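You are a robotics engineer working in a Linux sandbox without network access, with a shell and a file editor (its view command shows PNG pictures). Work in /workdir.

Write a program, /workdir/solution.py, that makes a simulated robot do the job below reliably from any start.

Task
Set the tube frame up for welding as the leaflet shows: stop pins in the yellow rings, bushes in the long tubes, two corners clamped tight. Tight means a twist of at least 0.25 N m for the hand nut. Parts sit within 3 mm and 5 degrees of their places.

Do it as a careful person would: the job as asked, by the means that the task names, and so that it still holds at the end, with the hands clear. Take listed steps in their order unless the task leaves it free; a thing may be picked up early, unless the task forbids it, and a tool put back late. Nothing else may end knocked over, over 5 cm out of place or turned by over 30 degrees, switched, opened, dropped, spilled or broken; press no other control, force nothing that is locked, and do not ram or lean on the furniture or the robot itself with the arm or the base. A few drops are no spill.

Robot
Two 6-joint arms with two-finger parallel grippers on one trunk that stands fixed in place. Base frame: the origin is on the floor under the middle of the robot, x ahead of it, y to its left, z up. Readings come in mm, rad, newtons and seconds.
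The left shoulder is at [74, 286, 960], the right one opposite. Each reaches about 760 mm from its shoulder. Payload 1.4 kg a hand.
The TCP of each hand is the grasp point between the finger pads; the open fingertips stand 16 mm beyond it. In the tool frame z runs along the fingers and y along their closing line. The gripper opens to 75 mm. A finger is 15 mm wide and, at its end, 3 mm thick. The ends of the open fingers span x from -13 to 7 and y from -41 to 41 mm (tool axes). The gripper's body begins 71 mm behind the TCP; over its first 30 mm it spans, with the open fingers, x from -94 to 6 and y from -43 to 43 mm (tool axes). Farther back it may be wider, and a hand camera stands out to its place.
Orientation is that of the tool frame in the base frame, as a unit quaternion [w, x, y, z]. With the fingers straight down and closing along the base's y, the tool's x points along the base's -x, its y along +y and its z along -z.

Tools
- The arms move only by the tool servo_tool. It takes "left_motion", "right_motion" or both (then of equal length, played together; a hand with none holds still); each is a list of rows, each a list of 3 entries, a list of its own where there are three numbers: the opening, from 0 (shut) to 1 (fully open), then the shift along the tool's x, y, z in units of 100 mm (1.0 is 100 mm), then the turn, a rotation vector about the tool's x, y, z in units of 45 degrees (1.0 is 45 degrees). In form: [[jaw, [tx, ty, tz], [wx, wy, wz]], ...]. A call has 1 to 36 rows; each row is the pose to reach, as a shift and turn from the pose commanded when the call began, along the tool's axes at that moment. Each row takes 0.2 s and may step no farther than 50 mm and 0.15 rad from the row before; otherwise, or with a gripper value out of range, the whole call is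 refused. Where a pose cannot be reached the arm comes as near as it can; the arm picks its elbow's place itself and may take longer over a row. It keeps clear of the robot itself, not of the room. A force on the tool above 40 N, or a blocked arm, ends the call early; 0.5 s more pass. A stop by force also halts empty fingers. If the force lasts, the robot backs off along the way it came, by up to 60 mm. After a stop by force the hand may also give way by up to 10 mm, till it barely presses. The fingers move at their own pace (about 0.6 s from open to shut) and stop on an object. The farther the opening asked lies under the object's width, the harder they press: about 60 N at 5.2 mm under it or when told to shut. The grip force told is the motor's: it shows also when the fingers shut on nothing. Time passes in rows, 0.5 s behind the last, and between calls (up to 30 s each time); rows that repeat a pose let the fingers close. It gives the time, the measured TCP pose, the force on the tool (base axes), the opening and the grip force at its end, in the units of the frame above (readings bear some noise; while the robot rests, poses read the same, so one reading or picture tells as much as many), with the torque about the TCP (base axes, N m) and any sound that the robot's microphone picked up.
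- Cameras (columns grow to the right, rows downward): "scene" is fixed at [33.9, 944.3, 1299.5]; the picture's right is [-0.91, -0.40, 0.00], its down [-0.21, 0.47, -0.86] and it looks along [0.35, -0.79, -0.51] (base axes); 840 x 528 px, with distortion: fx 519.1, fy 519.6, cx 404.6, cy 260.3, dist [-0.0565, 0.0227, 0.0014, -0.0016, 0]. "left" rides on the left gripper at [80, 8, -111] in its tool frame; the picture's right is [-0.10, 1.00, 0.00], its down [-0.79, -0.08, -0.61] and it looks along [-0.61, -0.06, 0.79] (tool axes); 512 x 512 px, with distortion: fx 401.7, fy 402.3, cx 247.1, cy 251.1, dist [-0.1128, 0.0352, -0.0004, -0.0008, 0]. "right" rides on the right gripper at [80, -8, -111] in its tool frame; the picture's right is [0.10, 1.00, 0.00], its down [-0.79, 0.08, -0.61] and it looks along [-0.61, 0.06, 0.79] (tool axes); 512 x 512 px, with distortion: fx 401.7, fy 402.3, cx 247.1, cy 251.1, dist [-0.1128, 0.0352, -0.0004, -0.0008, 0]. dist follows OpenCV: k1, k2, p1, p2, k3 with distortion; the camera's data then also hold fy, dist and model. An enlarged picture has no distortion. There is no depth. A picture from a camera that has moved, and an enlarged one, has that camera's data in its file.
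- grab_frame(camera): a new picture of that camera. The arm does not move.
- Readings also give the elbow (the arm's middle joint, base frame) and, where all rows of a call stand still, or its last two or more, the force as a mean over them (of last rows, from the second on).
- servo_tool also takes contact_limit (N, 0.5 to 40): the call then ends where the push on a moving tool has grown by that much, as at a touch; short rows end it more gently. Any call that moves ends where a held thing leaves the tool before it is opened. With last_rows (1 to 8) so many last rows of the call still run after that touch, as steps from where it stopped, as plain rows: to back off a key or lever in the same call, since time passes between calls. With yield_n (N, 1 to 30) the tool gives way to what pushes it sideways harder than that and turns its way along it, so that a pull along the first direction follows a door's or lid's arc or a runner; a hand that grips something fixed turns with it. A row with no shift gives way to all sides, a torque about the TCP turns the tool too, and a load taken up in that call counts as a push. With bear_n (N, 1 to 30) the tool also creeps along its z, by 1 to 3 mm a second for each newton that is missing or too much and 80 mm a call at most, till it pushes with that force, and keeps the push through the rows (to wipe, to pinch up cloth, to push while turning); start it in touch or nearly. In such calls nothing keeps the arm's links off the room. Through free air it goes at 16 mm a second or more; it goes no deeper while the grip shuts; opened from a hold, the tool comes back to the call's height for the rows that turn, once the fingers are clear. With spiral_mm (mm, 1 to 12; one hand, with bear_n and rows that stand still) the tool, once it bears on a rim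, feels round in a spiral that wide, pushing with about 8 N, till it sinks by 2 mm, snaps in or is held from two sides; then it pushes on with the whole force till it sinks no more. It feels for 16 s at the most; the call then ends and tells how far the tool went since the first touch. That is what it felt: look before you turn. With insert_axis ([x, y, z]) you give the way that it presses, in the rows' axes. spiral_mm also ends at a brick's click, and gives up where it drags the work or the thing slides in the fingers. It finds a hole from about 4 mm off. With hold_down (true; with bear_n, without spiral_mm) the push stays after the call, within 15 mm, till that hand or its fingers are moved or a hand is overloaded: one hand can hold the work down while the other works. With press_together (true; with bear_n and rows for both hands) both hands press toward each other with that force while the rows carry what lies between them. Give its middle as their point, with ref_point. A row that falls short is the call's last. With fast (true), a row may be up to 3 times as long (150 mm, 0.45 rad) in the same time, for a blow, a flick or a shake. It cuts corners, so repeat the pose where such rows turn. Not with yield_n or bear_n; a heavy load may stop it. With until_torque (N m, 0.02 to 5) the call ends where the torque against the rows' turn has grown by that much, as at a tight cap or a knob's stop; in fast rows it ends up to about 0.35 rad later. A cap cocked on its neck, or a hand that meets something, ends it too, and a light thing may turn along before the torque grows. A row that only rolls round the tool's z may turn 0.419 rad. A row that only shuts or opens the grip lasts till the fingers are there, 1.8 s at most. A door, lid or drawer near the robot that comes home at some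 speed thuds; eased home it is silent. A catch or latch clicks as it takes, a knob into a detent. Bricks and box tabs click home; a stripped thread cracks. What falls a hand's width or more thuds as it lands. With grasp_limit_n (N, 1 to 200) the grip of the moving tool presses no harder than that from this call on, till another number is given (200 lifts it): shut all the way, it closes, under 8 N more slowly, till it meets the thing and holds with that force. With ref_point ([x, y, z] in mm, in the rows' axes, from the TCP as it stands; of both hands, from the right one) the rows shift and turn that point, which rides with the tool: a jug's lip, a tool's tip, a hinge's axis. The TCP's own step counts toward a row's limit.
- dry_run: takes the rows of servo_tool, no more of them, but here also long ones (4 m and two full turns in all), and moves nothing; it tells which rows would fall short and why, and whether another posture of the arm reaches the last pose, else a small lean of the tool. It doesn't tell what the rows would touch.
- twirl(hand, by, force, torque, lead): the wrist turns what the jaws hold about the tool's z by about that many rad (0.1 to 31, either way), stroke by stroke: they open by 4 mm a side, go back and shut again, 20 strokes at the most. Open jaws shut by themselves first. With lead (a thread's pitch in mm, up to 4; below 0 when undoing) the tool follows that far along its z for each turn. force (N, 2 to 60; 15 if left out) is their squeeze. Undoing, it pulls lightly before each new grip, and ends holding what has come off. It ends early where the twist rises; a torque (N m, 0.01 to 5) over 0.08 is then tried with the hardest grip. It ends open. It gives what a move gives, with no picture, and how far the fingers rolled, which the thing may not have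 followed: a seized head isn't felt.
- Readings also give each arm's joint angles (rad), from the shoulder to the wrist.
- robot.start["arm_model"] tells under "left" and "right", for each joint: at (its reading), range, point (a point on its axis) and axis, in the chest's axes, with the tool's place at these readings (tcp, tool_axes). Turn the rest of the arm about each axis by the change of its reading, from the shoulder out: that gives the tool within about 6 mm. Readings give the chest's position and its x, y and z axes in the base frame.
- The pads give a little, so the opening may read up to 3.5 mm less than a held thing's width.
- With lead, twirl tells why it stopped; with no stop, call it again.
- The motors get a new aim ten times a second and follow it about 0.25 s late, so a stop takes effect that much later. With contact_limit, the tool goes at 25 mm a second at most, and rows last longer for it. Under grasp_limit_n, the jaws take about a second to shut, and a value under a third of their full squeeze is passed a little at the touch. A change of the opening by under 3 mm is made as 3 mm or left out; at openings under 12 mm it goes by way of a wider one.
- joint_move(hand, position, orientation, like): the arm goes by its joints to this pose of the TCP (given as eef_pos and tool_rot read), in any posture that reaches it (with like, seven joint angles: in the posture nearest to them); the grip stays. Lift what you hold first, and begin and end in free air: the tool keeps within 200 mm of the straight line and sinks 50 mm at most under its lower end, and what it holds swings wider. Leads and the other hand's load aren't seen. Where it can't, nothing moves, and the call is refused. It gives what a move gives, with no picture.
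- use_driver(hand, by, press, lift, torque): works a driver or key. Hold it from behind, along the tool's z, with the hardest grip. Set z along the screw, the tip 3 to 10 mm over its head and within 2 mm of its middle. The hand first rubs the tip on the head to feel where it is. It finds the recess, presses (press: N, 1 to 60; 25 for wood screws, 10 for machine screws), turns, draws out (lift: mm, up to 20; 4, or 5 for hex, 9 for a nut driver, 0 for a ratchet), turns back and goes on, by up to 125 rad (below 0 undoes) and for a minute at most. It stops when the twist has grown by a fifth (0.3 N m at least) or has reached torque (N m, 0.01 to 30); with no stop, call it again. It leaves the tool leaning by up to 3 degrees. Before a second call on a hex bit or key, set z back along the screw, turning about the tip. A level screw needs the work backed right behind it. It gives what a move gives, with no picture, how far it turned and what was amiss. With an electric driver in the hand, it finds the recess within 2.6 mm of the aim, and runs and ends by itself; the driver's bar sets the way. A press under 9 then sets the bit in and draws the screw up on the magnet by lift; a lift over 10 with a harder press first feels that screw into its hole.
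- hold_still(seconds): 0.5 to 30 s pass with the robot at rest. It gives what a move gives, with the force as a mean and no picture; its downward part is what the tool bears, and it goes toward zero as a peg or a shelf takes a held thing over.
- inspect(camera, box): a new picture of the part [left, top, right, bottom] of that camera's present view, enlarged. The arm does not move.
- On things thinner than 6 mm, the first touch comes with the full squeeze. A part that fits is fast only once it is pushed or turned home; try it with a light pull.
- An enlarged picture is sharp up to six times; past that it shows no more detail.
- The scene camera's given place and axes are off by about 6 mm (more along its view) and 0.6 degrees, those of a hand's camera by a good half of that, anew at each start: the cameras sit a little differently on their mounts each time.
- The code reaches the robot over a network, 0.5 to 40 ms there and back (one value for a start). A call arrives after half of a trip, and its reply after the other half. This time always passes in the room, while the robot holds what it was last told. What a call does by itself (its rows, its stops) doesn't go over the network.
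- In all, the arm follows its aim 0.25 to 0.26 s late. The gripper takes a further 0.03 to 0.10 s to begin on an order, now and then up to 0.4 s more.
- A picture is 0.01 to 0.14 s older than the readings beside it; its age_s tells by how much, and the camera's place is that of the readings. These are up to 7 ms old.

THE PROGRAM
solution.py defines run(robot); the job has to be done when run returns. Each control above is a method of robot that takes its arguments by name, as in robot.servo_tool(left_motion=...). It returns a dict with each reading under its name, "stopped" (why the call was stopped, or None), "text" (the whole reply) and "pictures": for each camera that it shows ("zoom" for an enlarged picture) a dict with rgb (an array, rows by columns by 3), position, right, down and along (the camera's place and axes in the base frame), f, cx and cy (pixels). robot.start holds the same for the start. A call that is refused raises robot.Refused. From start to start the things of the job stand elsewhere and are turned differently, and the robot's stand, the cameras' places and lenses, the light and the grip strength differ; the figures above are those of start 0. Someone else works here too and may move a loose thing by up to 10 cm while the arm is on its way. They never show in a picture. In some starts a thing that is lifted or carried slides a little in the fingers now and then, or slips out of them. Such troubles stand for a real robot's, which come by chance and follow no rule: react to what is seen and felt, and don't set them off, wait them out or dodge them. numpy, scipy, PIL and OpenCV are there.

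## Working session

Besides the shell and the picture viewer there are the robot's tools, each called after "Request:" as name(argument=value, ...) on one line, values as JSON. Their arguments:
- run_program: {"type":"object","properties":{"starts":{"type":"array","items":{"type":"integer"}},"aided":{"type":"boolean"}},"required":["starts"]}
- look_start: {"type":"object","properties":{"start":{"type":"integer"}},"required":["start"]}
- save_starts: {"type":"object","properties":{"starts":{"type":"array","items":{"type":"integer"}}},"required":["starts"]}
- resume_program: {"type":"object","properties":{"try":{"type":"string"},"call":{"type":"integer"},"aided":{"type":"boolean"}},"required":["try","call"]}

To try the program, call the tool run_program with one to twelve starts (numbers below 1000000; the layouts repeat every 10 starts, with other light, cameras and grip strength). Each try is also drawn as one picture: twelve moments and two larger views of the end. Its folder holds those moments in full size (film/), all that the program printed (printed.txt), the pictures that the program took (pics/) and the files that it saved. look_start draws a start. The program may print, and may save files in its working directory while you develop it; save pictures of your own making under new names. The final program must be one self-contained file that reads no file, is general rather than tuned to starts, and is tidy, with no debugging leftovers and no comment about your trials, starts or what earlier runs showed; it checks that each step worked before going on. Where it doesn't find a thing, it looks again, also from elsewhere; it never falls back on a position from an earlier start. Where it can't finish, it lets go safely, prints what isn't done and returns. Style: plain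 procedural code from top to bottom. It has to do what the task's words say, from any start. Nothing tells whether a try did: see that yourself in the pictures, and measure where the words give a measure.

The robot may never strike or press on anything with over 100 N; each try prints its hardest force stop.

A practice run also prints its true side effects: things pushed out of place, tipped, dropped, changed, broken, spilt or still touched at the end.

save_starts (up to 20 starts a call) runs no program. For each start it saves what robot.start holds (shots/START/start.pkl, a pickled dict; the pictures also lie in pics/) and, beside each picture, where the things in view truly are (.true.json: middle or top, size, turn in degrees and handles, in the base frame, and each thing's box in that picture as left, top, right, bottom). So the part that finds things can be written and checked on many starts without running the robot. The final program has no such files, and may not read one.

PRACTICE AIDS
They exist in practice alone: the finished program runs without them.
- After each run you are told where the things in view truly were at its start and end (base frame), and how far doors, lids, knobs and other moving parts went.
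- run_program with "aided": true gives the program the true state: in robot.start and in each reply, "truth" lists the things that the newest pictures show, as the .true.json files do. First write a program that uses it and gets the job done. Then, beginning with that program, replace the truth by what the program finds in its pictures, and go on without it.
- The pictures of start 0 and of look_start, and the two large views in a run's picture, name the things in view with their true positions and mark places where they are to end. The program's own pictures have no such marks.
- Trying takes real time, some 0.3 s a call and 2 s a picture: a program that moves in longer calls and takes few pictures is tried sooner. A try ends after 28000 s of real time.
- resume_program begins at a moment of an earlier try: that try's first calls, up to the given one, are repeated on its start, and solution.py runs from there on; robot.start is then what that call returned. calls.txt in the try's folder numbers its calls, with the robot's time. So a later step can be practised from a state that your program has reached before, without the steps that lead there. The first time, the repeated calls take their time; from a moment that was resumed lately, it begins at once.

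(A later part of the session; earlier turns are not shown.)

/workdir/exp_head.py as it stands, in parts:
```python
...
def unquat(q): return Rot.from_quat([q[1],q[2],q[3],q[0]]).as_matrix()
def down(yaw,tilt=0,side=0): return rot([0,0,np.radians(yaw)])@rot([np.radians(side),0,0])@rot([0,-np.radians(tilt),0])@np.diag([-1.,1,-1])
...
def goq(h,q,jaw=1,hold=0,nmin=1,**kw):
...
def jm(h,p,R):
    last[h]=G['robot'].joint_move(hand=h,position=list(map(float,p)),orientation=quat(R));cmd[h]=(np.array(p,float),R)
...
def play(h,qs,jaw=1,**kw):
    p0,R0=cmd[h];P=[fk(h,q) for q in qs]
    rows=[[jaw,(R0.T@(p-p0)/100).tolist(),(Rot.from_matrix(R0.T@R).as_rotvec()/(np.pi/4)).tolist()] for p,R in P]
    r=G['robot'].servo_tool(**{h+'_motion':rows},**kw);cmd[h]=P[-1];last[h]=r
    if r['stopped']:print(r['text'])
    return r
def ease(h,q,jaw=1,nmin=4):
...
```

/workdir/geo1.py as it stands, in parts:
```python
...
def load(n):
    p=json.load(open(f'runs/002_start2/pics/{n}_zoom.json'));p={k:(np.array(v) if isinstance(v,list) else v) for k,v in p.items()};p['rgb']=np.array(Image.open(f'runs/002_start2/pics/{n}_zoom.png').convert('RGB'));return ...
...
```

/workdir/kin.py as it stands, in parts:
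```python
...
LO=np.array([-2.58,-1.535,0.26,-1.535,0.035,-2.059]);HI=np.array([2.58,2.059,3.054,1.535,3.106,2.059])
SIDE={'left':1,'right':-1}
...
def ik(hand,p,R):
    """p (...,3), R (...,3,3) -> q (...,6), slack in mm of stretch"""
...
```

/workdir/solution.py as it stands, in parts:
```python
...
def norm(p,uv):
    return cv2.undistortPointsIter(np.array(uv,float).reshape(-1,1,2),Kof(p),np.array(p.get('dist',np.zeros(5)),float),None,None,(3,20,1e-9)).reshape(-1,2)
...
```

```bash
cd /workdir; cat fit3.py; cat solution.py | tail -80; cat proc6.py
```

```text
import pickle,sys
from vis0 import *
def unquat(q): return Rot.from_quat([q[1],q[2],q[3],q[0]]).as_matrix()
def ra(ax,a):
    v=np.zeros((len(a),3));v[:,ax]=a;return Rot.from_rotvec(v).as_matrix()
def fkv(q,dl=np.zeros(6)):
    R=ra(2,q[:,0]);p=R@[20+dl[0],0,0];pts=[p];R=R@ra(1,q[:,1]);p=p+R@[0,0,264+dl[1]];pts.append(p);R=R@ra(1,q[:,2]-np.pi/2)
    p=p+R@[245+dl[2],dl[5],60];pts.append(p);R=R@ra(1,q[:,3]-np.pi/2);p=p+R@[0,0,-74-dl[3]];pts.append(p);a5=-R[...,0];R=R@ra(0,np.pi/2-q[:,4])@ra(2,-q[:,5])@np.diag([-1,1,-1])
    return p+R@[44,0,166.3],R,pts,a5
def gt(q):
    p,R,P,a5=fkv(q);n=np.stack([-np.sin(q[:,0]),np.cos(q[:,0]),0*q[:,0]],1)
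    ms=[(1,.5*(P[0]+P[1]),1.),(2,P[1],.5),(2,.5*(P[1]+P[2]),.7),(3,P[2],.4),(4,P[3],.4),(5,P[3]+R[...,2]*70,.7)];t=np.zeros((len(q),6))
    for j,ax in((1,n),(2,n),(3,n),(4,a5)):
        for k,c,m in ms:
            if k>=j:t[:,j]+=(np.cross(c-P[j-1],[0,0,-9.81e-3*m])*ax).sum(1)
    return t
MO={'left':([80,8,-111.],[-0.4962,-0.5473,1.6018]),'right':([80,-8,-111.],[-0.5333,-0.4835,1.4155])}
names=dict(off=6,comp=6,play=6,gplay=6,cam=3,camr=3,base=3,baser=3,dl=6)
sig=dict(off=[.001,.03,.03,.05,.05,.07],comp=[1e-6,.002,.003,.01,.01,1e-6],play=[.003]*6,gplay=[1e-6]*3+[.005]*2+[1e-6],cam=[2.5]*3,camr=[.006]*3,base=[100,100,30],baser=[.03]*3,dl=[1e-3]*6)
if len(sys.argv)>1: exec(sys.argv[1])
S=np.concatenate([sig[k] for k in names]);ix=dict(zip(names,np.split(np.arange(len(S)),np.cumsum(list(names.values()))[:-1])))
V=[];RES=[]
for s in range(10):
    C,D=pickle.load(open(f'runs/006_start{s}/fit.pkl','rb'))
    for h in SIDE:
        E=[d for d in D if d['h']==h and d['tag']=='cal']
        q=np.array([ik(h,np.array(d['r'][h+'_eef_pos']),unquat(d['r'][h+'_tool_rot']))[0] for d in E]);qc=np.array([ik(h,*d['cmd'])[0] for d in E]);t=gt(q)
        c=np.array([d['c'] for d in E]);Rc=np.array([d['R'] for d in E]);B=np.array([60,300*SIDE[h],960.])
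        def res(u,lst=False):
            v={k:(u*S)[i] for k,i in ix.items()}
            p,R,_,_=fkv(q+v['off']+v['comp']*(t-[0,10,4.7,0,0,0])+v['play']*np.tanh((qc-q)/.003)+v['gplay']*np.tanh(t/.1),v['dl'])
            cm=p+R@(MO[h][0]+v['cam']);Rm=R@rot(MO[h][1])@rot(v['camr']);Rp=rot(v['baser'])
            e=Rot.from_matrix(Rp@Rc@Rm.transpose(0,2,1)).as_rotvec()
            o=np.c_[C-B+v['base']+c@Rp.T-cm+np.cross(e,p-cm),e*200]
            return o if lst else np.r_[o.ravel()/.3,u]
        u=least_squares(res,np.zeros(len(S)),loss='soft_l1',f_scale=2).x;v={k:(u*S)[i] for k,i in ix.items()};r=res(u,True);V.append(u*S);RES.append(r)
        if len(sys.argv)<3:print(s,h[0],'off',np.degrees(v['off'][1:]),'cam',v['cam'],'plate',C+v['base'],np.degrees(v['baser']),'rms',r.std(0))
V=np.array(V)
for k,i in ix.items():
    f=1 if k in('cam','base','dl') else 57.3
    print(k,V[:,i].mean(0)*f,V[:,i].std(0)*f)
print('rms',np.vstack(RES).std(0))
        for j in np.argsort(np.linalg.norm(GRID-P[i],axis=1))[:4]:
            D=np.linalg.norm((P+GRID[j]-P[i])[:,None]-GRID,axis=2)+50*(B[:,3:]!=RING)
            best.append((np.maximum(0,1-(D.min(1)/12)**2)@(1+2*B[:,3]),c1+GRID[j]-P[i],R1))
    best.sort(key=lambda b:-b[0]);res=[]
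    for _,c1,R1 in best[:4]:
        for tol in(12,8,5,3):
            w=d@R1.T;P=c1-w*(c1[2]/w[:,2:]);D=np.linalg.norm(P[:,None]-GRID,axis=2)+50*(B[:,3:]!=RING)
            ok=D.min(1)<tol
            if ok.sum()<5:break
            c1,R1,e=pnp(n[ok],GRID[D.argmin(1)[ok]],c1,R1)
        else: res.append((ok@(1+2*B[:,3])-np.linalg.norm(c1-c)/100,c1,R1,e,ok.sum()))
    return max(res,key=lambda r:r[0])[1:] if res else None
def sample(img,uv):
    uv=uv.astype(np.float32);sh=uv.shape[:-1]
    return cv2.remap(img,uv.reshape(-1,sh[-1],2),None,cv2.INTER_CUBIC,borderMode=cv2.BORDER_REPLICATE).reshape(sh+img.shape[2:])
def refine(p,c,R):
    f=cv2.GaussianBlur(p['rgb'].astype(np.float32),(0,0),.7);g=f.mean(2);ye=np.minimum(f[...,0],f[...,1])-f[...,2]
    a=np.linspace(0,2*np.pi,32,endpoint=False);U=np.stack([np.cos(a),np.sin(a),0*a],1)
    for it in range(2):
        N=[];X=[];rad=[]
        for G,ring in zip(GRID,RING):
            rs=np.arange(-3,3.01,.2)+(17 if ring else 8.2)
            Y=(G+U[:,None]*rs[:,None]-c)@R
            if Y[...,2].min()<30 or abs(Y[...,:2]/Y[...,2:]).max()>.9:continue
            uv=proj(p,Y)
            if uv.min()<1 or uv.max()>510:continue
            s=-sample(ye,uv) if ring else sample(g,uv)
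            dd=np.gradient(s,axis=1);k=dd[:,1:-1].argmax(1)+1;i=np.arange(32)
            l,m,r=dd[i,k-1],dd[i,k],dd[i,k+1];o=np.clip(.5*(l-r)/(l-2*m+r-1e-9),-.5,.5)
            rr=rs[k]+o*.2;A=np.c_[U[:,:2],np.ones(32)];w=np.ones(32)
            for _ in range(5):
                s_=np.linalg.lstsq(A*w[:,None],rr*w,rcond=None)[0];e=rr-A@s_;w=1/np.sqrt(1+(e/.25)**2)
            if (abs(e)<.5).mean()<.9:continue
            Y=(G+[s_[0],s_[1],0]-c)@R;N.append(Y[:2]/Y[2]);X.append(G);rad.append((ring,s_[2]))
        if len(N)<5:return None
        c,R,e=pnp(np.array(N),np.array(X),c,R)
    rad=np.array(rad)
    return c,R,e,len(N),np.median(rad[rad[:,0]==0,1]),(np.median(rad[rad[:,0]==1,1]) if rad[:,0].any() else 0)

def run(robot):
    G['robot']=robot;rng=np.random.default_rng(1)
    def polar(h,az,r,z,tilt):
        a=np.radians(az);return np.array([60+r*np.cos(a),300*SIDE[h]+r*np.sin(a),z]),down(az,tilt)
    for h in SIDE: jm(h,*polar(h,20*SIDE[h],260,1000,0))
    for h in SIDE:
        s=SIDE[h]
        for az,r,z,t in [(45,280,1010,3),(0,280,1010,3),(-45,280,1010,3),(-45,380,1060,28),(-15,380,1060,28),(15,380,1060,28),(45,380,1060,28)]:
            q,sl=ik(h,*polar(h,az*s,r,z,t));assert sl>0 and (q>LO).all() and (q<HI).all()
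            ease(h,q);snap(h,'survey')
        ease(h,ik(h,*polar(h,20*SIDE[h],260,1000,0))[0])
    # rough plate
    P=[]
    for d in data:
        B=blobs(d['pic']['rgb']);B=B[B[:,3]>0]
        if len(B):
            c,R=campose(d['pic']);n=norm(d['pic'],B[:,:2]);w=np.c_[n,np.ones(len(n))]@R.T;P.append((c+w*(770-c[2])/w[:,2:])[:,:2])
    RG=GRID[RING,:2];best=max((sum(np.maximum(0,1-(np.linalg.norm(Q[:,None]-(p-r+RG),axis=2).min(1)/40)**2).sum() for Q in P),tuple(p-r)) for p in np.vstack(P) for r in RG)
    C=np.array(best[1]);print('plate',best)
    for h in SIDE:
        qs=[]
        while len(qs)<12:
            p=np.r_[C+rng.uniform(-1,1,2)*[100,150]-[30,0],rng.uniform(885,930)]
            R=down(rng.uniform(-180,180),rng.uniform(-15,35),rng.uniform(-12,12))
            q,sl=ik(h,p,R)
            if sl>5 and (q>LO+.05).all() and (q<HI-.05).all():
                c=p+R@[80,0,-111];d=R@[-.4,0,.9];hit=c+d*(775-c[2])/d[2]
                if (abs(hit[:2]-C)<[80,130]).all():qs.append(q)
        qs.sort(key=lambda q:q[5])
        for q in qs: ease(h,q);snap(h,'cal')
        if h=='right':
            q=qs[6];ease(h,q);d=np.radians([.3,.8,-.7,.4,.4,.45]);mode=int(robot.start['pictures']['scene']['f']*10)%3
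            for k in range(10):
                t=q+rng.normal(0,1,6)*.003
                if mode==0: play(h,[t-3*d,t-3*d,t-2*d,t-d,t,t])
                if mode==1: play(h,[t-4*d,t-4*d,t-2*d,t,t])
                if mode==2: play(h,[t+d*a for a in(2.5,-2.3,2.1,-1.8,1.5,-1.2,.9,-.6,.3,0)])
                snap(h,'rep%d'%mode)
        ease(h,ik(h,*polar(h,20*SIDE[h],260,1000,0))[0])
    for d in data: d['pic']['rgb']=cv2.imencode('.png',d['pic']['rgb'])[1]
    pickle.dump((C,data),open('data.pkl','wb'))
import pickle,glob
from vis0 import *
for s in range(10):
    run=f'runs/006_start{s}';C,D=pickle.load(open(run+'/data.pkl','rb'));C=np.r_[C,770];out=[]
    for d in D:
        if d['tag']=='survey':continue
        d['pic']['rgb']=cv2.imdecode(d['pic']['rgb'],1)
        c0,R0=campose(d['pic']);r=lock(d['pic'],c0-C,R0);r2=r and refine(d['pic'],r[0],r[1])
        if not r2:print('fail',s,d['h']);continue
        d['pic'].pop('rgb');d['c'],d['R'],d['e'],d['n']=r2[:4];out.append(d)
    pickle.dump((C,out),open(run+'/fit.pkl','wb'))
    E=[d for d in out if d['tag'][:3]=='rep'][1:]
    qc=np.array([ik('right',*d['cmd'])[0] for d in E]);qj=np.array([canon('right',d['r']['right_joint angles']) for d in E])
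    T=np.array([d['c']+d['R']@[0,-5,137]-d['cmd'][0] for d in E]);T2=np.array([d['r']['right_eef_pos']-d['cmd'][0] for d in E])
    print(s,E[0]['tag'],'lag',np.degrees((qc-qj).mean(0)),'sd',np.degrees((qc-qj).std(0)),'true sd',T.std(0),'read sd',T2.std(0),'diff',(T-T2).std(0))
```

View /workdir/start0/pics/000_scene.png

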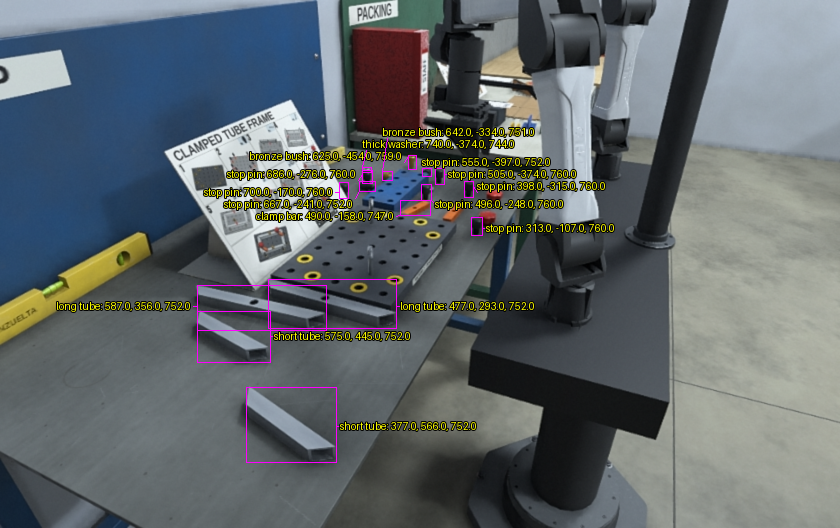

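```bash
cd /workdir; ls runs/006_start0/pics | head -8; ls runs/006_start0/pics | wc -l; cat mont.py; python - <<'E'
import json,glob
for s in range(10):
    print('--',s)
    import pickle
    t=open(f'runs/006_start{s}/printed.txt').read()[:200];print(t)
E
ls runs/006_start0; cat shots/0/pics/000_scene.true.json | head -c 1500
```

```text
000_left.json
000_left.png
000_right.json
000_right.png
000_scene.json
000_scene.png
004_left.json
004_left.png
102
import sys
from PIL import Image
out=sys.argv[1]; nc=int(sys.argv[2]); sc=float(sys.argv[3]); fs=sys.argv[4:]
ims=[Image.open(f).convert('RGB') for f in fs]
ims=[i.resize((int(i.width*sc),int(i.height*sc)),Image.LANCZOS) for i in ims]
w=max(i.width for i in ims); h=max(i.height for i in ims)
W=Image.new('RGB',(w*nc,h*((len(ims)+nc-1)//nc)))
from PIL import ImageDraw
for k,i in enumerate(ims):
    ImageDraw.Draw(i).text((3,3),fs[k].split('/')[-1],fill=(255,0,255))
    W.paste(i,((k%nc)*w,(k//nc)*h))
W.save(out)
-- 0
plate (np.float64(20.773548684488308), (np.float64(472.6788893187265), np.float64(84.07912833238385)))

-- 1
plate (np.float64(13.331854934570751), (np.float64(380.53435955603493), np.float64(-214.4636456875914)))

-- 2
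plate (np.float64(11.010041715035065), (np.float64(537.1623104611068), np.float64(20.138557727442645)))

-- 3
plate (np.float64(17.230890365809604), (np.float64(498.53618807337193), np.float64(115.06304829141527)))

-- 4
plate (np.float64(12.066686054634276), (np.float64(544.0642654744441), np.float64(31.61482096348982)))

-- 5
plate (np.float64(11.125452808361931), (np.float64(429.27443906783964), np.float64(104.10201313997032)))

-- 6
plate (np.float64(21.38833231899337), (np.float64(488.63330090845784), np.float64(81.60180411880373)))

-- 7
plate (np.float64(10.369717707668183), (np.float64(397.5168968503413), np.float64(-207.03726887642375)))

-- 8
plate (np.float64(15.915884737839285), (np.float64(505.7535702716823), np.float64(97.26864752719257)))

-- 9
plate (np.float64(12.400975589831775), (np.float64(553.5088759894094), np.float64(60.69432498045782)))

calls.txt
data.pkl
film
film.png
fit.pkl
pics
printed.txt
solution.py
{"time_s": 0.0, "things": [{"name": "stop pin", "centre": [313.0, -107.0, 760.0], "size": [24.0, 24.0, 41.0], "yaw": 51.0, "tilt": 0, "foot_top_z": [740.0, 781.0], "box": [471, 217, 482, 235]}, {"name": "stop pin", "centre": [700.0, -170.0, 760.0], "size": [24.0, 24.0, 41.0], "yaw": -135.0, "tilt": 0, "foot_top_z": [740.0, 781.0], "box": [339, 182, 348, 198]}, {"name": "stop pin", "centre": [505.0, -374.0, 760.0], "size": [24.0, 24.0, 41.0], "yaw": 91.0, "tilt": 0, "foot_top_z": [740.0, 781.0], "box": [435, 168, 444, 184]}, {"name": "stop pin", "centre": [496.0, -248.0, 760.0], "size": [24.0, 24.0, 41.0], "yaw": -127.0, "tilt": 0, "foot_top_z": [740.0, 781.0], "box": [421, 184, 431, 200]}, {"name": "stop pin", "centre": [686.0, -276.0, 760.0], "size": [24.0, 24.0, 41.0], "yaw": -146.0, "tilt": 0, "foot_top_z": [740.0, 781.0], "box": [362, 170, 372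, 183]}, {"name": "stop pin", "centre": [398.0, -315.0, 760.0], "size": [24.0, 24.0, 41.0], "yaw": 119.0, "tilt": 0, "foot_top_z": [740.0, 781.0], "box": [464, 181, 473, 197]}, {"name": "stop pin", "centre": [555.0, -397.0, 752.0], "size": [24.0, 24.0, 41.0], "yaw": -180.0, "tilt": 90, "foot_top_z": [735.0, 768.0], "box": [422, 168, 431, 176]}, {"name": "stop pin", "centre": [667.0, -241.0, 752.0], "size": [24.0, 24.0, 41.0], "yaw": 90.0, "tilt": 90, "foot_top_z": [738.0, 766.0], "box": [359, 181, 375, 191]}, {"name": "long tube", "centre": [477.0, 293.0, 752.0], "size": [274.0, 25.0, 25.0], "yaw": 0.0, "tilt": 0, "foot_top_z": [740.
```

```bash
cd /workdir; mkdir -p pics; python mont.py pics/m1.png 4 0.8 $(ls runs/006_start0/pics/*_right.png | sed -n 2,8p) $(ls runs/006_start0/pics/*_left.png | sed -n 2,6p); cat runs/006_start0/calls.txt | head -20; python - <<'E'
import json
for s in range(10):
    T={}
    for c in('scene','left','right'):
        for t in json.load(open(f'shots/{s}/pics/000_{c}.true.json'))['things']:
            T[(t['name'],tuple(t['centre']))]=t
    print('--',s,'; '.join(f"{k[0].split()[-1][:4]} {int(k[1][0])},{int(k[1][1])}"+(f" y{int(t['yaw'])}" if 'tube' in k[0] or 'bar' in k[0] or t['tilt']>5 else '')+(' L' if t['tilt']>5 else '') for k,t in sorted(T.items())))
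E
```

```text
1 1.5 s joint_move
2 2.5 s joint_move
3 4.2 s servo_tool
4 4.2 s grab_frame
5 6.5 s servo_tool
6 6.5 s grab_frame
7 8.9 s servo_tool
8 8.9 s grab_frame
9 10.6 s servo_tool
10 10.6 s grab_frame
11 12.5 s servo_tool
12 12.6 s grab_frame
13 14.5 s servo_tool
14 14.5 s grab_frame
15 16.4 s servo_tool
16 16.4 s grab_frame
17 18.6 s servo_tool
18 20.3 s servo_tool
19 20.3 s grab_frame
20 22.6 s servo_tool
-- 0 bush 625,-454; bush 642,-334 y84 L; bar 490,-158 y-106; tube 477,293 y0; tube 587,356 y5; tube 377,566 y-14; tube 575,445 y-11; pin 313,-107; pin 398,-315; pin 496,-248; pin 505,-374; pin 555,-397 y-180 L; pin 667,-241 y90 L; pin 686,-276; pin 700,-170; wash 740,-374
-- 1 bush 301,-397; bush 597,-565; bar 435,-753 y-110; tube 380,20 y-5; tube 414,91 y180; tube 440,313 y-137; tube 500,167 y-21; pin 216,-325; pin 246,-605; pin 310,-542; pin 360,-516; pin 393,-661; pin 397,-530 y111 L; pin 541,-132; pin 545,-694; wash 337,-719
-- 2 bush 520,-275; bush 537,-367; bar 571,-502 y-80; tube 506,276 y-5; tube 589,330 y179; tube 431,433 y34; tube 658,474 y-177; pin 340,-217; pin 441,-304; pin 464,-218; pin 481,-388; pin 490,-321; pin 509,-140; pin 700,-324; pin 782,-404 y-12 L; wash 473,-447
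-- 3 bush 697,-414; bush 755,-277; bar 714,-189 y-99; tube 459,391 y-179; tube 526,315 y2; tube 367,446 y0; tube 551,597 y-61; pin 311,-222; pin 359,-209; pin 448,-357; pin 510,-303; pin 534,-395 y87 L; pin 652,-94; pin 674,5 y-41 L; pin 697,-362; wash 642,-39
-- 4 bush 475,-391; bush 501,-319; bar 593,-466 y178; tube 492,292 y-3; tube 522,345 y-178; tube 569,428 y177; tube 618,530 y142; pin 331,-110; pin 381,-185; pin 391,-318; pin 457,-152; pin 502,-226; pin 725,-298; pin 731,-215; pin 741,-395; wash 357,-304
-- 5 bush 295,-293; bush 492,-101 y151 L; bar 270,-43 y114; tube 405,298 y-1; tube 406,398 y-178; tube 325,488 y14; tube 360,624 y68; pin 281,-167; pin 333,-377; pin 345,-235; pin 446,-139; pin 449,-218; pin 493,-440; pin 499,-239; pin 633,-187; wash 408,-298
-- 6 bush 296,-100; bush 540,-435; bar 322,-9 y-88; tube 519,406 y175; tube 524,317 y2; tube 455,478 y-5; tube 524,623 y81; pin 385,-296; pin 392,-213; pin 415,-132; pin 451,-288; pin 554,-98; pin 638,63; pin 650,-195; pin 658,-419; wash 420,-375
-- 7 bush 256,-474; bush 586,-475; bar 397,-446 y79; tube 401,30 y8; tube 404,310 y176; tube 394,229 y-172; tube 522,139 y-156; pin 247,-394; pin 291,-603; pin 292,-533; pin 356,-661; pin 459,-719; pin 514,-714; pin 534,-337; pin 562,-536; wash 651,-578
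-- 8 bush 428,-217; bush 753,-398; bar 473,-197 y-87; tube 400,322 y172; tube 599,395 y-179; tube 374,471 y0; tube 547,581 y-53; pin 301,-341; pin 314,-175; pin 372,-256; pin 403,-302; pin 425,-102; pin 447,-381; pin 514,-281; pin 697,-244; wash 318,-386
-- 9 bush 612,-511; bush 680,-78; bar 756,-348 y6; tube 532,359 y-5; tube 544,271 y-7; tube 398,521 y90; tube 571,510 y-76; pin 342,-142; pin 472,-352; pin 489,-412; pin 496,-189; pin 520,-458; pin 536,-375 y90 L; pin 595,-461; pin 615,-142; wash 371,-277
```

View /workdir/pics/m1.png

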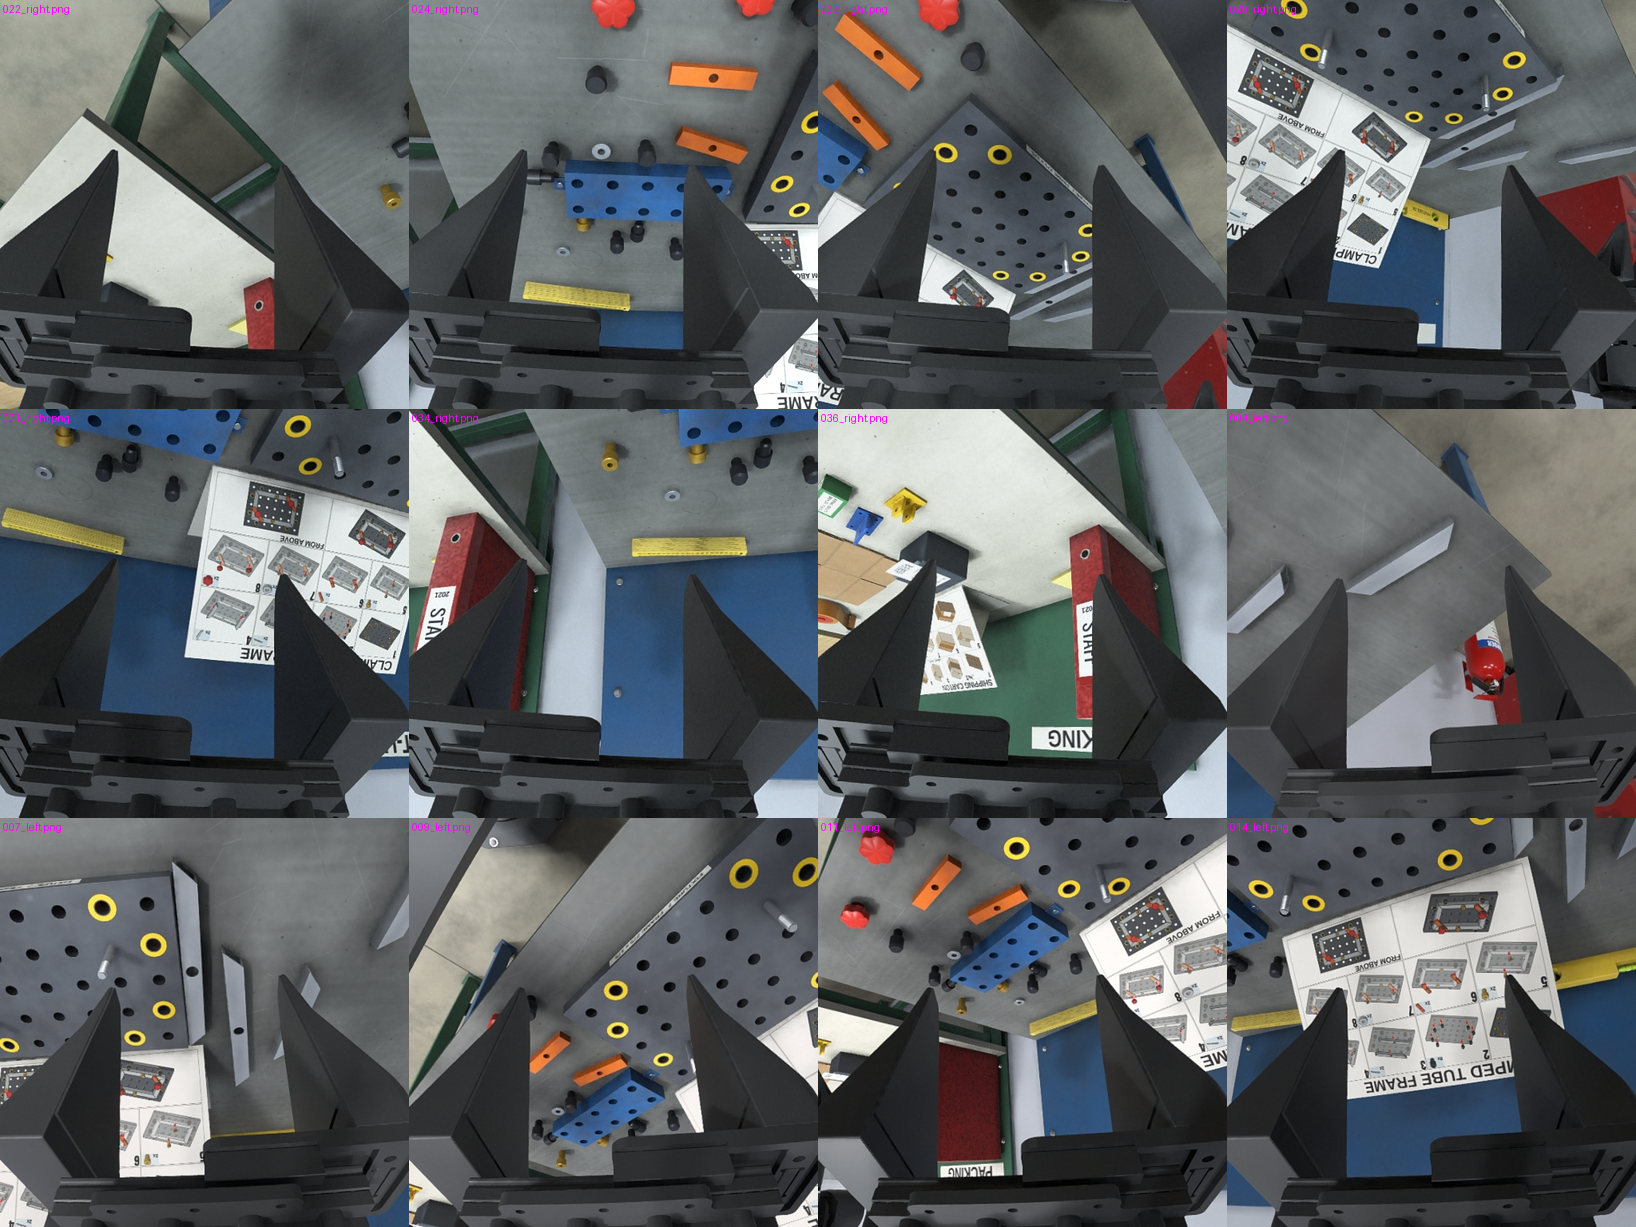

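```bash
cd /workdir; python - <<'E'
src=open('kin.py').read().split("if __name__")[0]+open('exp_head.py').read()+'''
import cv2
def run(robot):
    G['robot']=robot
    def polar(h,az,r,z,tilt):
        a=np.radians(az);return np.array([60+r*np.cos(a),300*SIDE[h]+r*np.sin(a),z]),down(az,tilt)
    for h in SIDE: jm(h,*polar(h,20*SIDE[h],260,1000,0))
    sc=robot.start['pictures']['scene'];c=np.array(sc['position']);Rc=np.stack([sc['right'],sc['down'],sc['along']],1)
    def zoom(cam,pic,P,rad):
        c=np.array(pic['position']);Rc=np.stack([pic['right'],pic['down'],pic['along']],1)
        Y=(P-c)@Rc;u=pic['cx']+pic['f']*Y[0]/Y[2];v=pic['cy']+pic['f']*Y[1]/Y[2];r=pic['f']*rad/Y[2]
        H,W=pic['rgb'].shape[:2]
        try: robot.inspect(camera=cam,box=[int(max(0,u-r)),int(max(0,v-r)),int(min(W,u+r)),int(min(H,v+r))])
        except Exception as e: print(e)
    P=np.array([330,470,1040.]);v=(c-(P+[0,0,70]));v/=np.linalg.norm(v)
    zt=-np.cross(np.cross(v,[0,0,1]),v);zt/=np.linalg.norm(zt);w=np.cross(zt,v)
    for name,x in(('x',v),('y',w),('-y',-w),('-x',-v),('d',(v+w)/2**.5),('d2',(v-w)/2**.5)):
        R=np.stack([x,np.cross(zt,x),zt],1);q,sl=ik('left',P,R)
        ok=sl>0 and (q>LO).all() and (q<HI).all();print(name,q,sl,ok)
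        if not ok: continue
        ease('left',q,1);print(last['left']['left_eef_pos'],last['left']['left_tool_rot']);zoom('scene',sc,P-70*zt-10*x,125)
        play('left',[q]*4,.32);zoom('scene',sc,P-70*zt-10*x,125)
    ease('left',ik('left',*polar('left',40,260,1000,0))[0])
    # side views of parts
    for T in [(398,-315,760),(330,-250,755),(625,-454,759),(490,-158,747),(530,2,810),(500,-300,745)]:
        T=np.array(T,float);az=np.degrees(np.arctan2(T[1]+300,T[0]-60))
        for tilt,up in((45,75),(0,60)):
            R=down(az,tilt);p=T+[0,0,up]+(0 if tilt else -45)*np.array([np.cos(np.radians(az)),np.sin(np.radians(az)),0])*-1
            q,sl=ik('right',p,R);ok=sl>0 and (q>LO).all() and (q<HI).all();print(T,tilt,ok)
            if not ok: continue
            ease('right',ik('right',*polar('right',az,380,960,20))[0]);ease('right',q)
            pic=robot.grab_frame(camera='right')['pictures']['right'];zoom('right',pic,T,45)
    ease('right',ik('right',*polar('right',0,380,960,20))[0])
    # camera against the table
    for tilt in(62,70):
        p=np.array([470,-540,860.]);az=np.degrees(np.arctan2(p[1]+300,p[0]-60));R=down(az,tilt);q,sl=ik('right',p,R);print(q,sl)
        if (q<LO).any(): continue
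        ease('right',q)
        for z in range(830,750,-8):
            r=goq('right',ik('right',np.r_[p[:2],z],R)[0],hold=2)
            pp=np.array(r['right_eef_pos']);RR=unquat(r['right_tool_rot']);print(tilt,z,pp,'cam',pp+RR@[80,-8,-111],r['right_mean force'])
            if r['stopped'] or pp[2]-z>12:break
        robot.grab_frame(camera='right');zoom('scene',sc,pp-70*R[:,2],130)
        ease('right',q)
'''
open('solution.py','w').write(src)
E
python - <<'E'
import json
for s in (0,):
    for c in('scene','left','right'):
        for t in json.load(open(f'/workdir/shots/{s}/pics/000_{c}.true.json'))['things']:
            if c!='scene':print(c,t['name'],t['centre'],t['size'])
import glob
S={}
for f in glob.glob('/workdir/shots/*/pics/*.true.json'):
    for t in json.load(open(f))['things']: S.setdefault(t['name'],set()).add(tuple(t['size']))
print(S)
E
```

```text
left stop pin [313.0, -107.0, 760.0] [24.0, 24.0, 41.0]
left stop pin [700.0, -170.0, 760.0] [24.0, 24.0, 41.0]
left stop pin [505.0, -374.0, 760.0] [24.0, 24.0, 41.0]
left stop pin [496.0, -248.0, 760.0] [24.0, 24.0, 41.0]
left stop pin [686.0, -276.0, 760.0] [24.0, 24.0, 41.0]
left stop pin [398.0, -315.0, 760.0] [24.0, 24.0, 41.0]
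left stop pin [555.0, -397.0, 752.0] [24.0, 24.0, 41.0]
left stop pin [667.0, -241.0, 752.0] [24.0, 24.0, 41.0]
left long tube [477.0, 293.0, 752.0] [274.0, 25.0, 25.0]
left long tube [587.0, 356.0, 752.0] [274.0, 25.0, 25.0]
left short tube [377.0, 566.0, 752.0] [174.0, 25.0, 25.0]
left short tube [575.0, 445.0, 752.0] [174.0, 25.0, 25.0]
left bronze bush [625.0, -454.0, 759.0] [24.0, 24.0, 38.0]
left clamp bar [490.0, -158.0, 747.0] [100.0, 22.0, 14.0]
left thick washer [740.0, -374.0, 744.0] [26.0, 26.0, 9.0]
left bronze bush [642.0, -334.0, 751.0] [24.0, 24.0, 38.0]
right stop pin [313.0, -107.0, 760.0] [24.0, 24.0, 41.0]
right stop pin [700.0, -170.0, 760.0] [24.0, 24.0, 41.0]
right stop pin [505.0, -374.0, 760.0] [24.0, 24.0, 41.0]
right stop pin [496.0, -248.0, 760.0] [24.0, 24.0, 41.0]
right stop pin [686.0, -276.0, 760.0] [24.0, 24.0, 41.0]
right stop pin [398.0, -315.0, 760.0] [24.0, 24.0, 41.0]
right stop pin [555.0, -397.0, 752.0] [24.0, 24.0, 41.0]
right stop pin [667.0, -241.0, 752.0] [24.0, 24.0, 41.0]
right long tube [477.0, 293.0, 752.0] [274.0, 25.0, 25.0]
right long tube [587.0, 356.0, 752.0] [274.0, 25.0, 25.0]
right short tube [377.0, 566.0, 752.0] [174.0, 25.0, 25.0]
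right short tube [575.0, 445.0, 752.0] [174.0, 25.0, 25.0]
right bronze bush [625.0, -454.0, 759.0] [24.0, 24.0, 38.0]
right clamp bar [490.0, -158.0, 747.0] [100.0, 22.0, 14.0]
right thick washer [740.0, -374.0, 744.0] [26.0, 26.0, 9.0]
right bronze bush [642.0, -334.0, 751.0] [24.0, 24.0, 38.0]
{'stop pin': {(24.0, 24.0, 41.0)}, 'long tube': {(274.0, 25.0, 25.0)}, 'short tube': {(174.0, 25.0, 25.0)}, 'bronze bush': {(24.0, 24.0, 38.0)}, 'clamp bar': {(100.0, 22.0, 14.0)}, 'thick washer': {(26.0, 26.0, 9.0)}}
```

Request:
run_program(starts=[0])

```text
start 0: the program ran to its end; ended at 82 s after 66 calls; force stops 0; side effects: none; picture: runs/007_start0/film.png
truly, at the start (base frame, mm): stop pin middle [313.0, -107.0, 760.0], turned 51.0 degrees; stop pin middle [700.0, -170.0, 760.0], turned -135.0 degrees; stop pin middle [505.0, -374.0, 760.0], turned 91.0 degrees; stop pin middle [496.0, -248.0, 760.0], turned -127.0 degrees; stop pin middle [686.0, -276.0, 760.0], turned -146.0 degrees; stop pin middle [398.0, -315.0, 760.0], turned 119.0 degrees; stop pin middle [555.0, -397.0, 752.0], turned -180.0 degrees; stop pin middle [667.0, -241.0, 752.0], turned 90.0 degrees; long tube middle [477.0, 293.0, 752.0], turned 0.0 degrees; long tube middle [587.0, 356.0, 752.0], turned 5.0 degrees; short tube middle [377.0, 566.0, 752.0], turned -14.0 degrees; short tube middle [575.0, 445.0, 752.0], turned -11.0 degrees; bronze bush middle [625.0, -454.0, 759.0], turned 106.0 degrees; clamp bar middle [490.0, -158.0, 747.0], turned -106.0 degrees; thick washer middle [740.0, -374.0, 744.0], turned -96.0 degrees; bronze bush middle [642.0, -334.0, 751.0], turned 84.0 degrees
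truly, at the end (base frame, mm): stop pin middle [313.0, -107.0, 760.0], turned 51.0 degrees; stop pin middle [505.0, -374.0, 760.0], turned 91.0 degrees; stop pin middle [496.0, -248.0, 760.0], turned -127.0 degrees; stop pin middle [398.0, -315.0, 760.0], turned 119.0 degrees; stop pin middle [555.0, -397.0, 752.0], turned -180.0 degrees; long tube middle [477.0, 293.0, 752.0], turned 0.0 degrees; long tube middle [587.0, 356.0, 752.0], turned 5.0 degrees; short tube middle [377.0, 566.0, 752.0], turned -14.0 degrees; short tube middle [575.0, 445.0, 752.0], turned -11.0 degrees; bronze bush middle [625.0, -454.0, 759.0], turned 106.0 degrees; clamp bar middle [490.0, -158.0, 747.0], turned -106.0 degrees; bronze bush middle [642.0, -334.0, 751.0], turned 84.0 degrees; clamp bar middle [394.0, -181.0, 747.0], turned 90.0 degrees; thick washer middle [508.0, -308.0, 744.0], turned -33.0 degrees; hand nut middle [302.0, -163.0, 755.0], turned 102.0 degrees; hand nut middle [322.0, -300.0, 755.0], turned -89.0 degrees
x [0.27 0.27 1.37 1.6  1.26 1.27] 79.9079049564582 False
y [0.37 0.06 1.56 1.58 1.25 2.94] 107.62504140232573 False
-y [ 0.42  0.42  1.11  1.66  1.25 -0.15] 47.49401094937804 False
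-x [ 0.53  0.22  1.32  1.61  1.24 -1.61] 73.45284199635853 False
d [0.28 0.14 1.51 1.58 1.26 2.07] 100.81797036289413 False
d2 [0.33 0.39 1.2  1.63 1.25 0.54] 58.0192342242068 False
[ 398. -315.  760.] 45 True
[ 398. -315.  760.] 0 True
[ 330. -250.  755.] 45 True
[ 330. -250.  755.] 0 True
[ 625. -454.  759.] 45 True
[ 625. -454.  759.] 0 False
[ 490. -158.  747.] 45 True
[ 490. -158.  747.] 0 False
[530.   2. 810.] 45 True
[530.   2. 810.] 0 False
[ 500. -300.  745.] 45 True
[ 500. -300.  745.] 0 True
[-0.53  0.39  2.29 -0.62  1.57 -0.  ] 247.66074801333104
62 830 [ 473.8 -540.   834.4] cam [ 352.61 -478.8   815.63] [0.34, -0.15, 1.66]
62 822 [ 473.7 -540.2  827.2] cam [ 352.58 -479.04  807.83] [0.59, 0.16, 1.74]
62 814 [ 473.  -540.1  817.9] cam [ 351.91 -478.69  799.16] [0.2, 0.17, 1.5]
62 806 [ 473.3 -540.4  810.3] cam [ 352.12 -479.25  791.3 ] [0.36, 0.12, 1.72]
62 798 [ 473.  -540.4  802.6] cam [ 351.91 -478.99  783.86] [0.22, 0.44, 1.11]
62 790 [ 472.2 -540.8  794.2] cam [ 351.18 -479.34  775.18] [0.06, 0.44, 1.5]
62 782 [ 470.8 -539.9  784.2] cam [ 349.65 -478.49  765.82] [-0.69, 0.25, 1.31]
62 774 [ 469.7 -539.4  775. ] cam [ 348.65 -477.74  756.88] [-0.44, 0.33, 1.56]
62 766 [ 468.2 -538.7  766.1] cam [ 346.87 -477.36  748.73] [-1.86, 1.45, 3.53]
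62 758 [ 468.4 -538.5  765.8] cam [ 347.12 -477.11  748.29] [-5.71, 2.67, 13.78]
[-0.53  0.44  2.39 -0.91  1.57  0.  ] 270.7894481468254
70 830 [ 470.9 -540.2  834.4] cam [ 353.29 -480.61  796.96] [0.45, 0.1, 1.29]
70 822 [ 470.2 -540.1  824.1] cam [ 352.32 -480.56  787.43] [-0.56, 0.65, 1.58]
70 814 [ 469.8 -539.7  816.2] cam [ 351.92 -480.16  779.53] [-0.88, 0.62, 1.52]
70 806 [ 469.3 -538.7  807.4] cam [ 351.27 -479.22  771.13] [-1.0, 0.77, 1.61]
70 798 [ 468.  -538.2  798.7] cam [ 349.93 -478.67  762.64] [-1.4, 1.06, 1.93]
70 790 [ 467.9 -538.8  790.8] cam [ 349.92 -479.25  754.49] [-0.7, 0.78, 2.29]
70 782 [ 468.8 -538.4  786.6] cam [ 350.77 -479.16  749.94] [-3.78, 1.62, 7.25]
70 774 [ 468.8 -538.6  786.3] cam [ 350.77 -479.36  749.64] [-9.24, 4.52, 19.97]
```

```bash
cd /workdir; ls runs/007_start0/pics/*.png | xargs -n1 basename | tr '\n' ' '; python mont.py pics/m1.png 4 0.8 $(ls runs/007_start0/pics/*_zoom.png)
```

```text
000_left.png 000_right.png 000_scene.png 007_right.png 008_zoom.png 012_right.png 013_zoom.png 017_right.png 018_zoom.png 021_right.png 022_zoom.png 026_right.png 027_zoom.png 031_right.png 032_zoom.png 036_right.png 037_zoom.png 041_right.png 042_zoom.png 046_right.png 047_zoom.png 063_right.png 064_zoom.png 077_right.png 078_zoom.png 
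```

View /workdir/pics/m1.png

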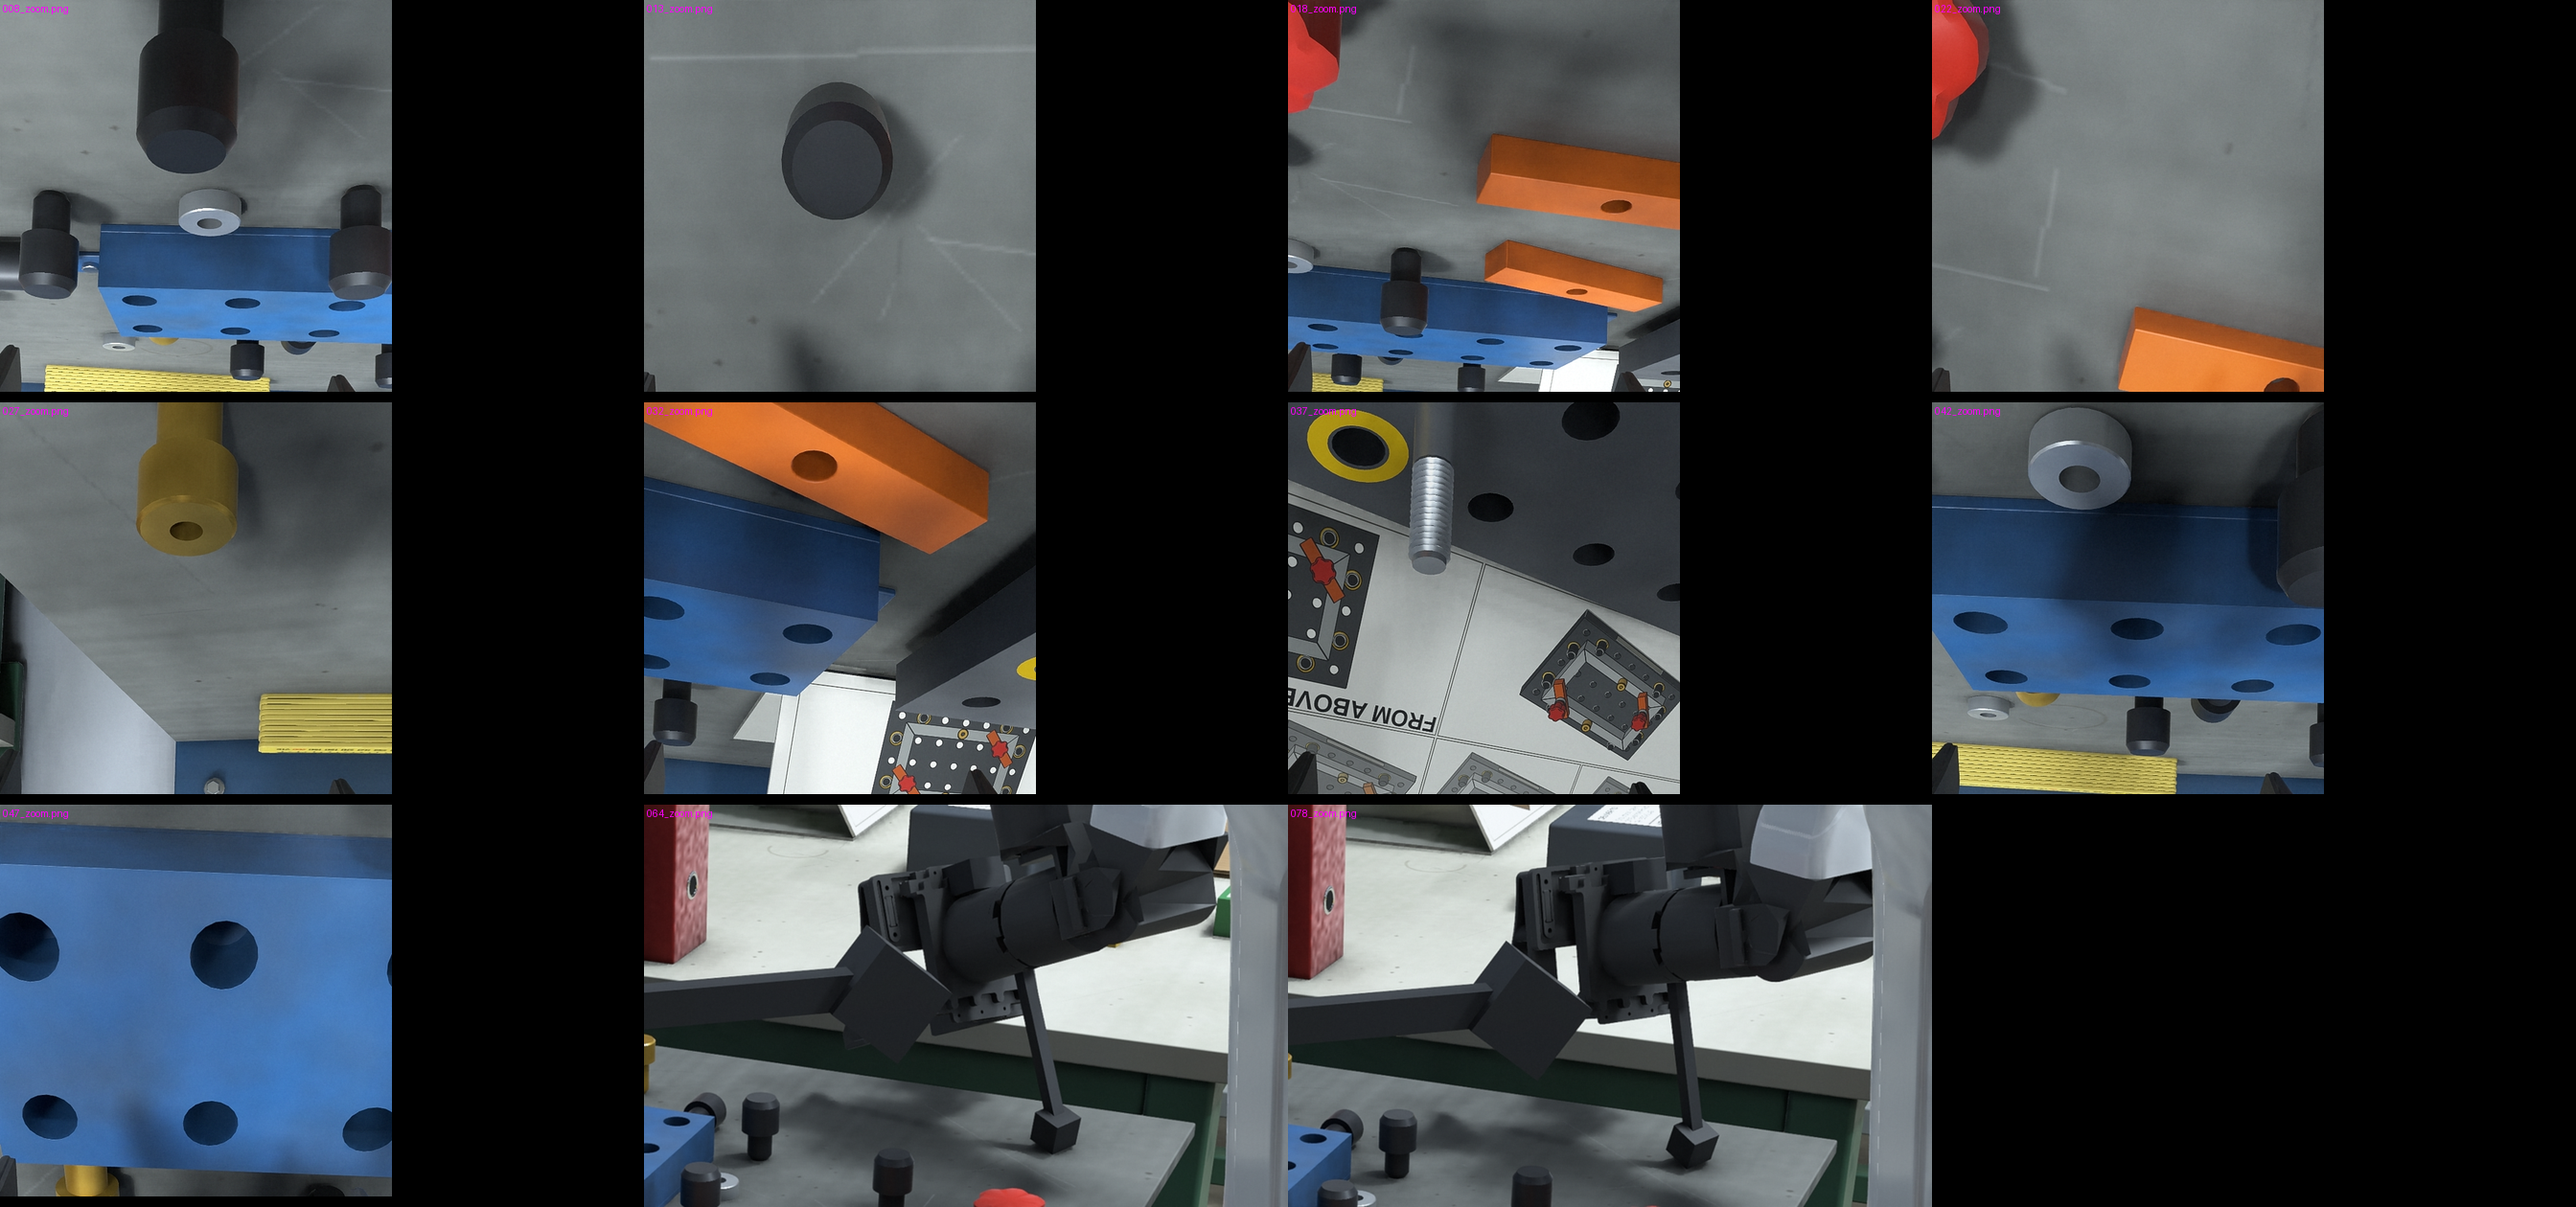

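```bash
cd /workdir; python - <<'E'
s=open('solution.py').read()
s=s.replace("zt=-np.cross(np.cross(v,[0,0,1]),v);","zt=-np.cross(np.cross(v,[-.75,-.45,.7]),v);").replace("P=np.array([330,470,1040.])","P=np.array([450,600,1040.])")
s=s.split("    # side views")[0]+'''
    for T in [(302,-163,755),(398,-315,760),(625,-454,759)]:
        T=np.array(T,float);az=np.degrees(np.arctan2(T[1]+300,T[0]-60));u=np.array([np.cos(np.radians(az)),np.sin(np.radians(az)),0])
        for tilt,up,out in((48,62,15),(-5,70,70)):
            R=down(az,tilt);p=T+[0,0,up]+out*u*(-1 if tilt>0 else 1)
            q,sl=ik('right',p,R);ok=sl>0 and (q>LO).all() and (q<HI).all();print(T,tilt,ok)
            if not ok: continue
            ease('right',ik('right',*polar('right',az,330,960,20))[0]);ease('right',q)
            pic=robot.grab_frame(camera='right')['pictures']['right'];zoom('right',pic,T,45)
    ease('right',ik('right',*polar('right',0,380,960,20))[0])
    q=ik('right',*polar('right',10,200,960,0))[0]
    ease('right',q)
    for w in(75,60,45,34,24,12,0):
        r=play('right',[q]*4,w/75);print(r['right_width']);robot.grab_frame(camera='right')
'''
open('solution.py','w').write(s)
E
```

```text
(no output)
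```

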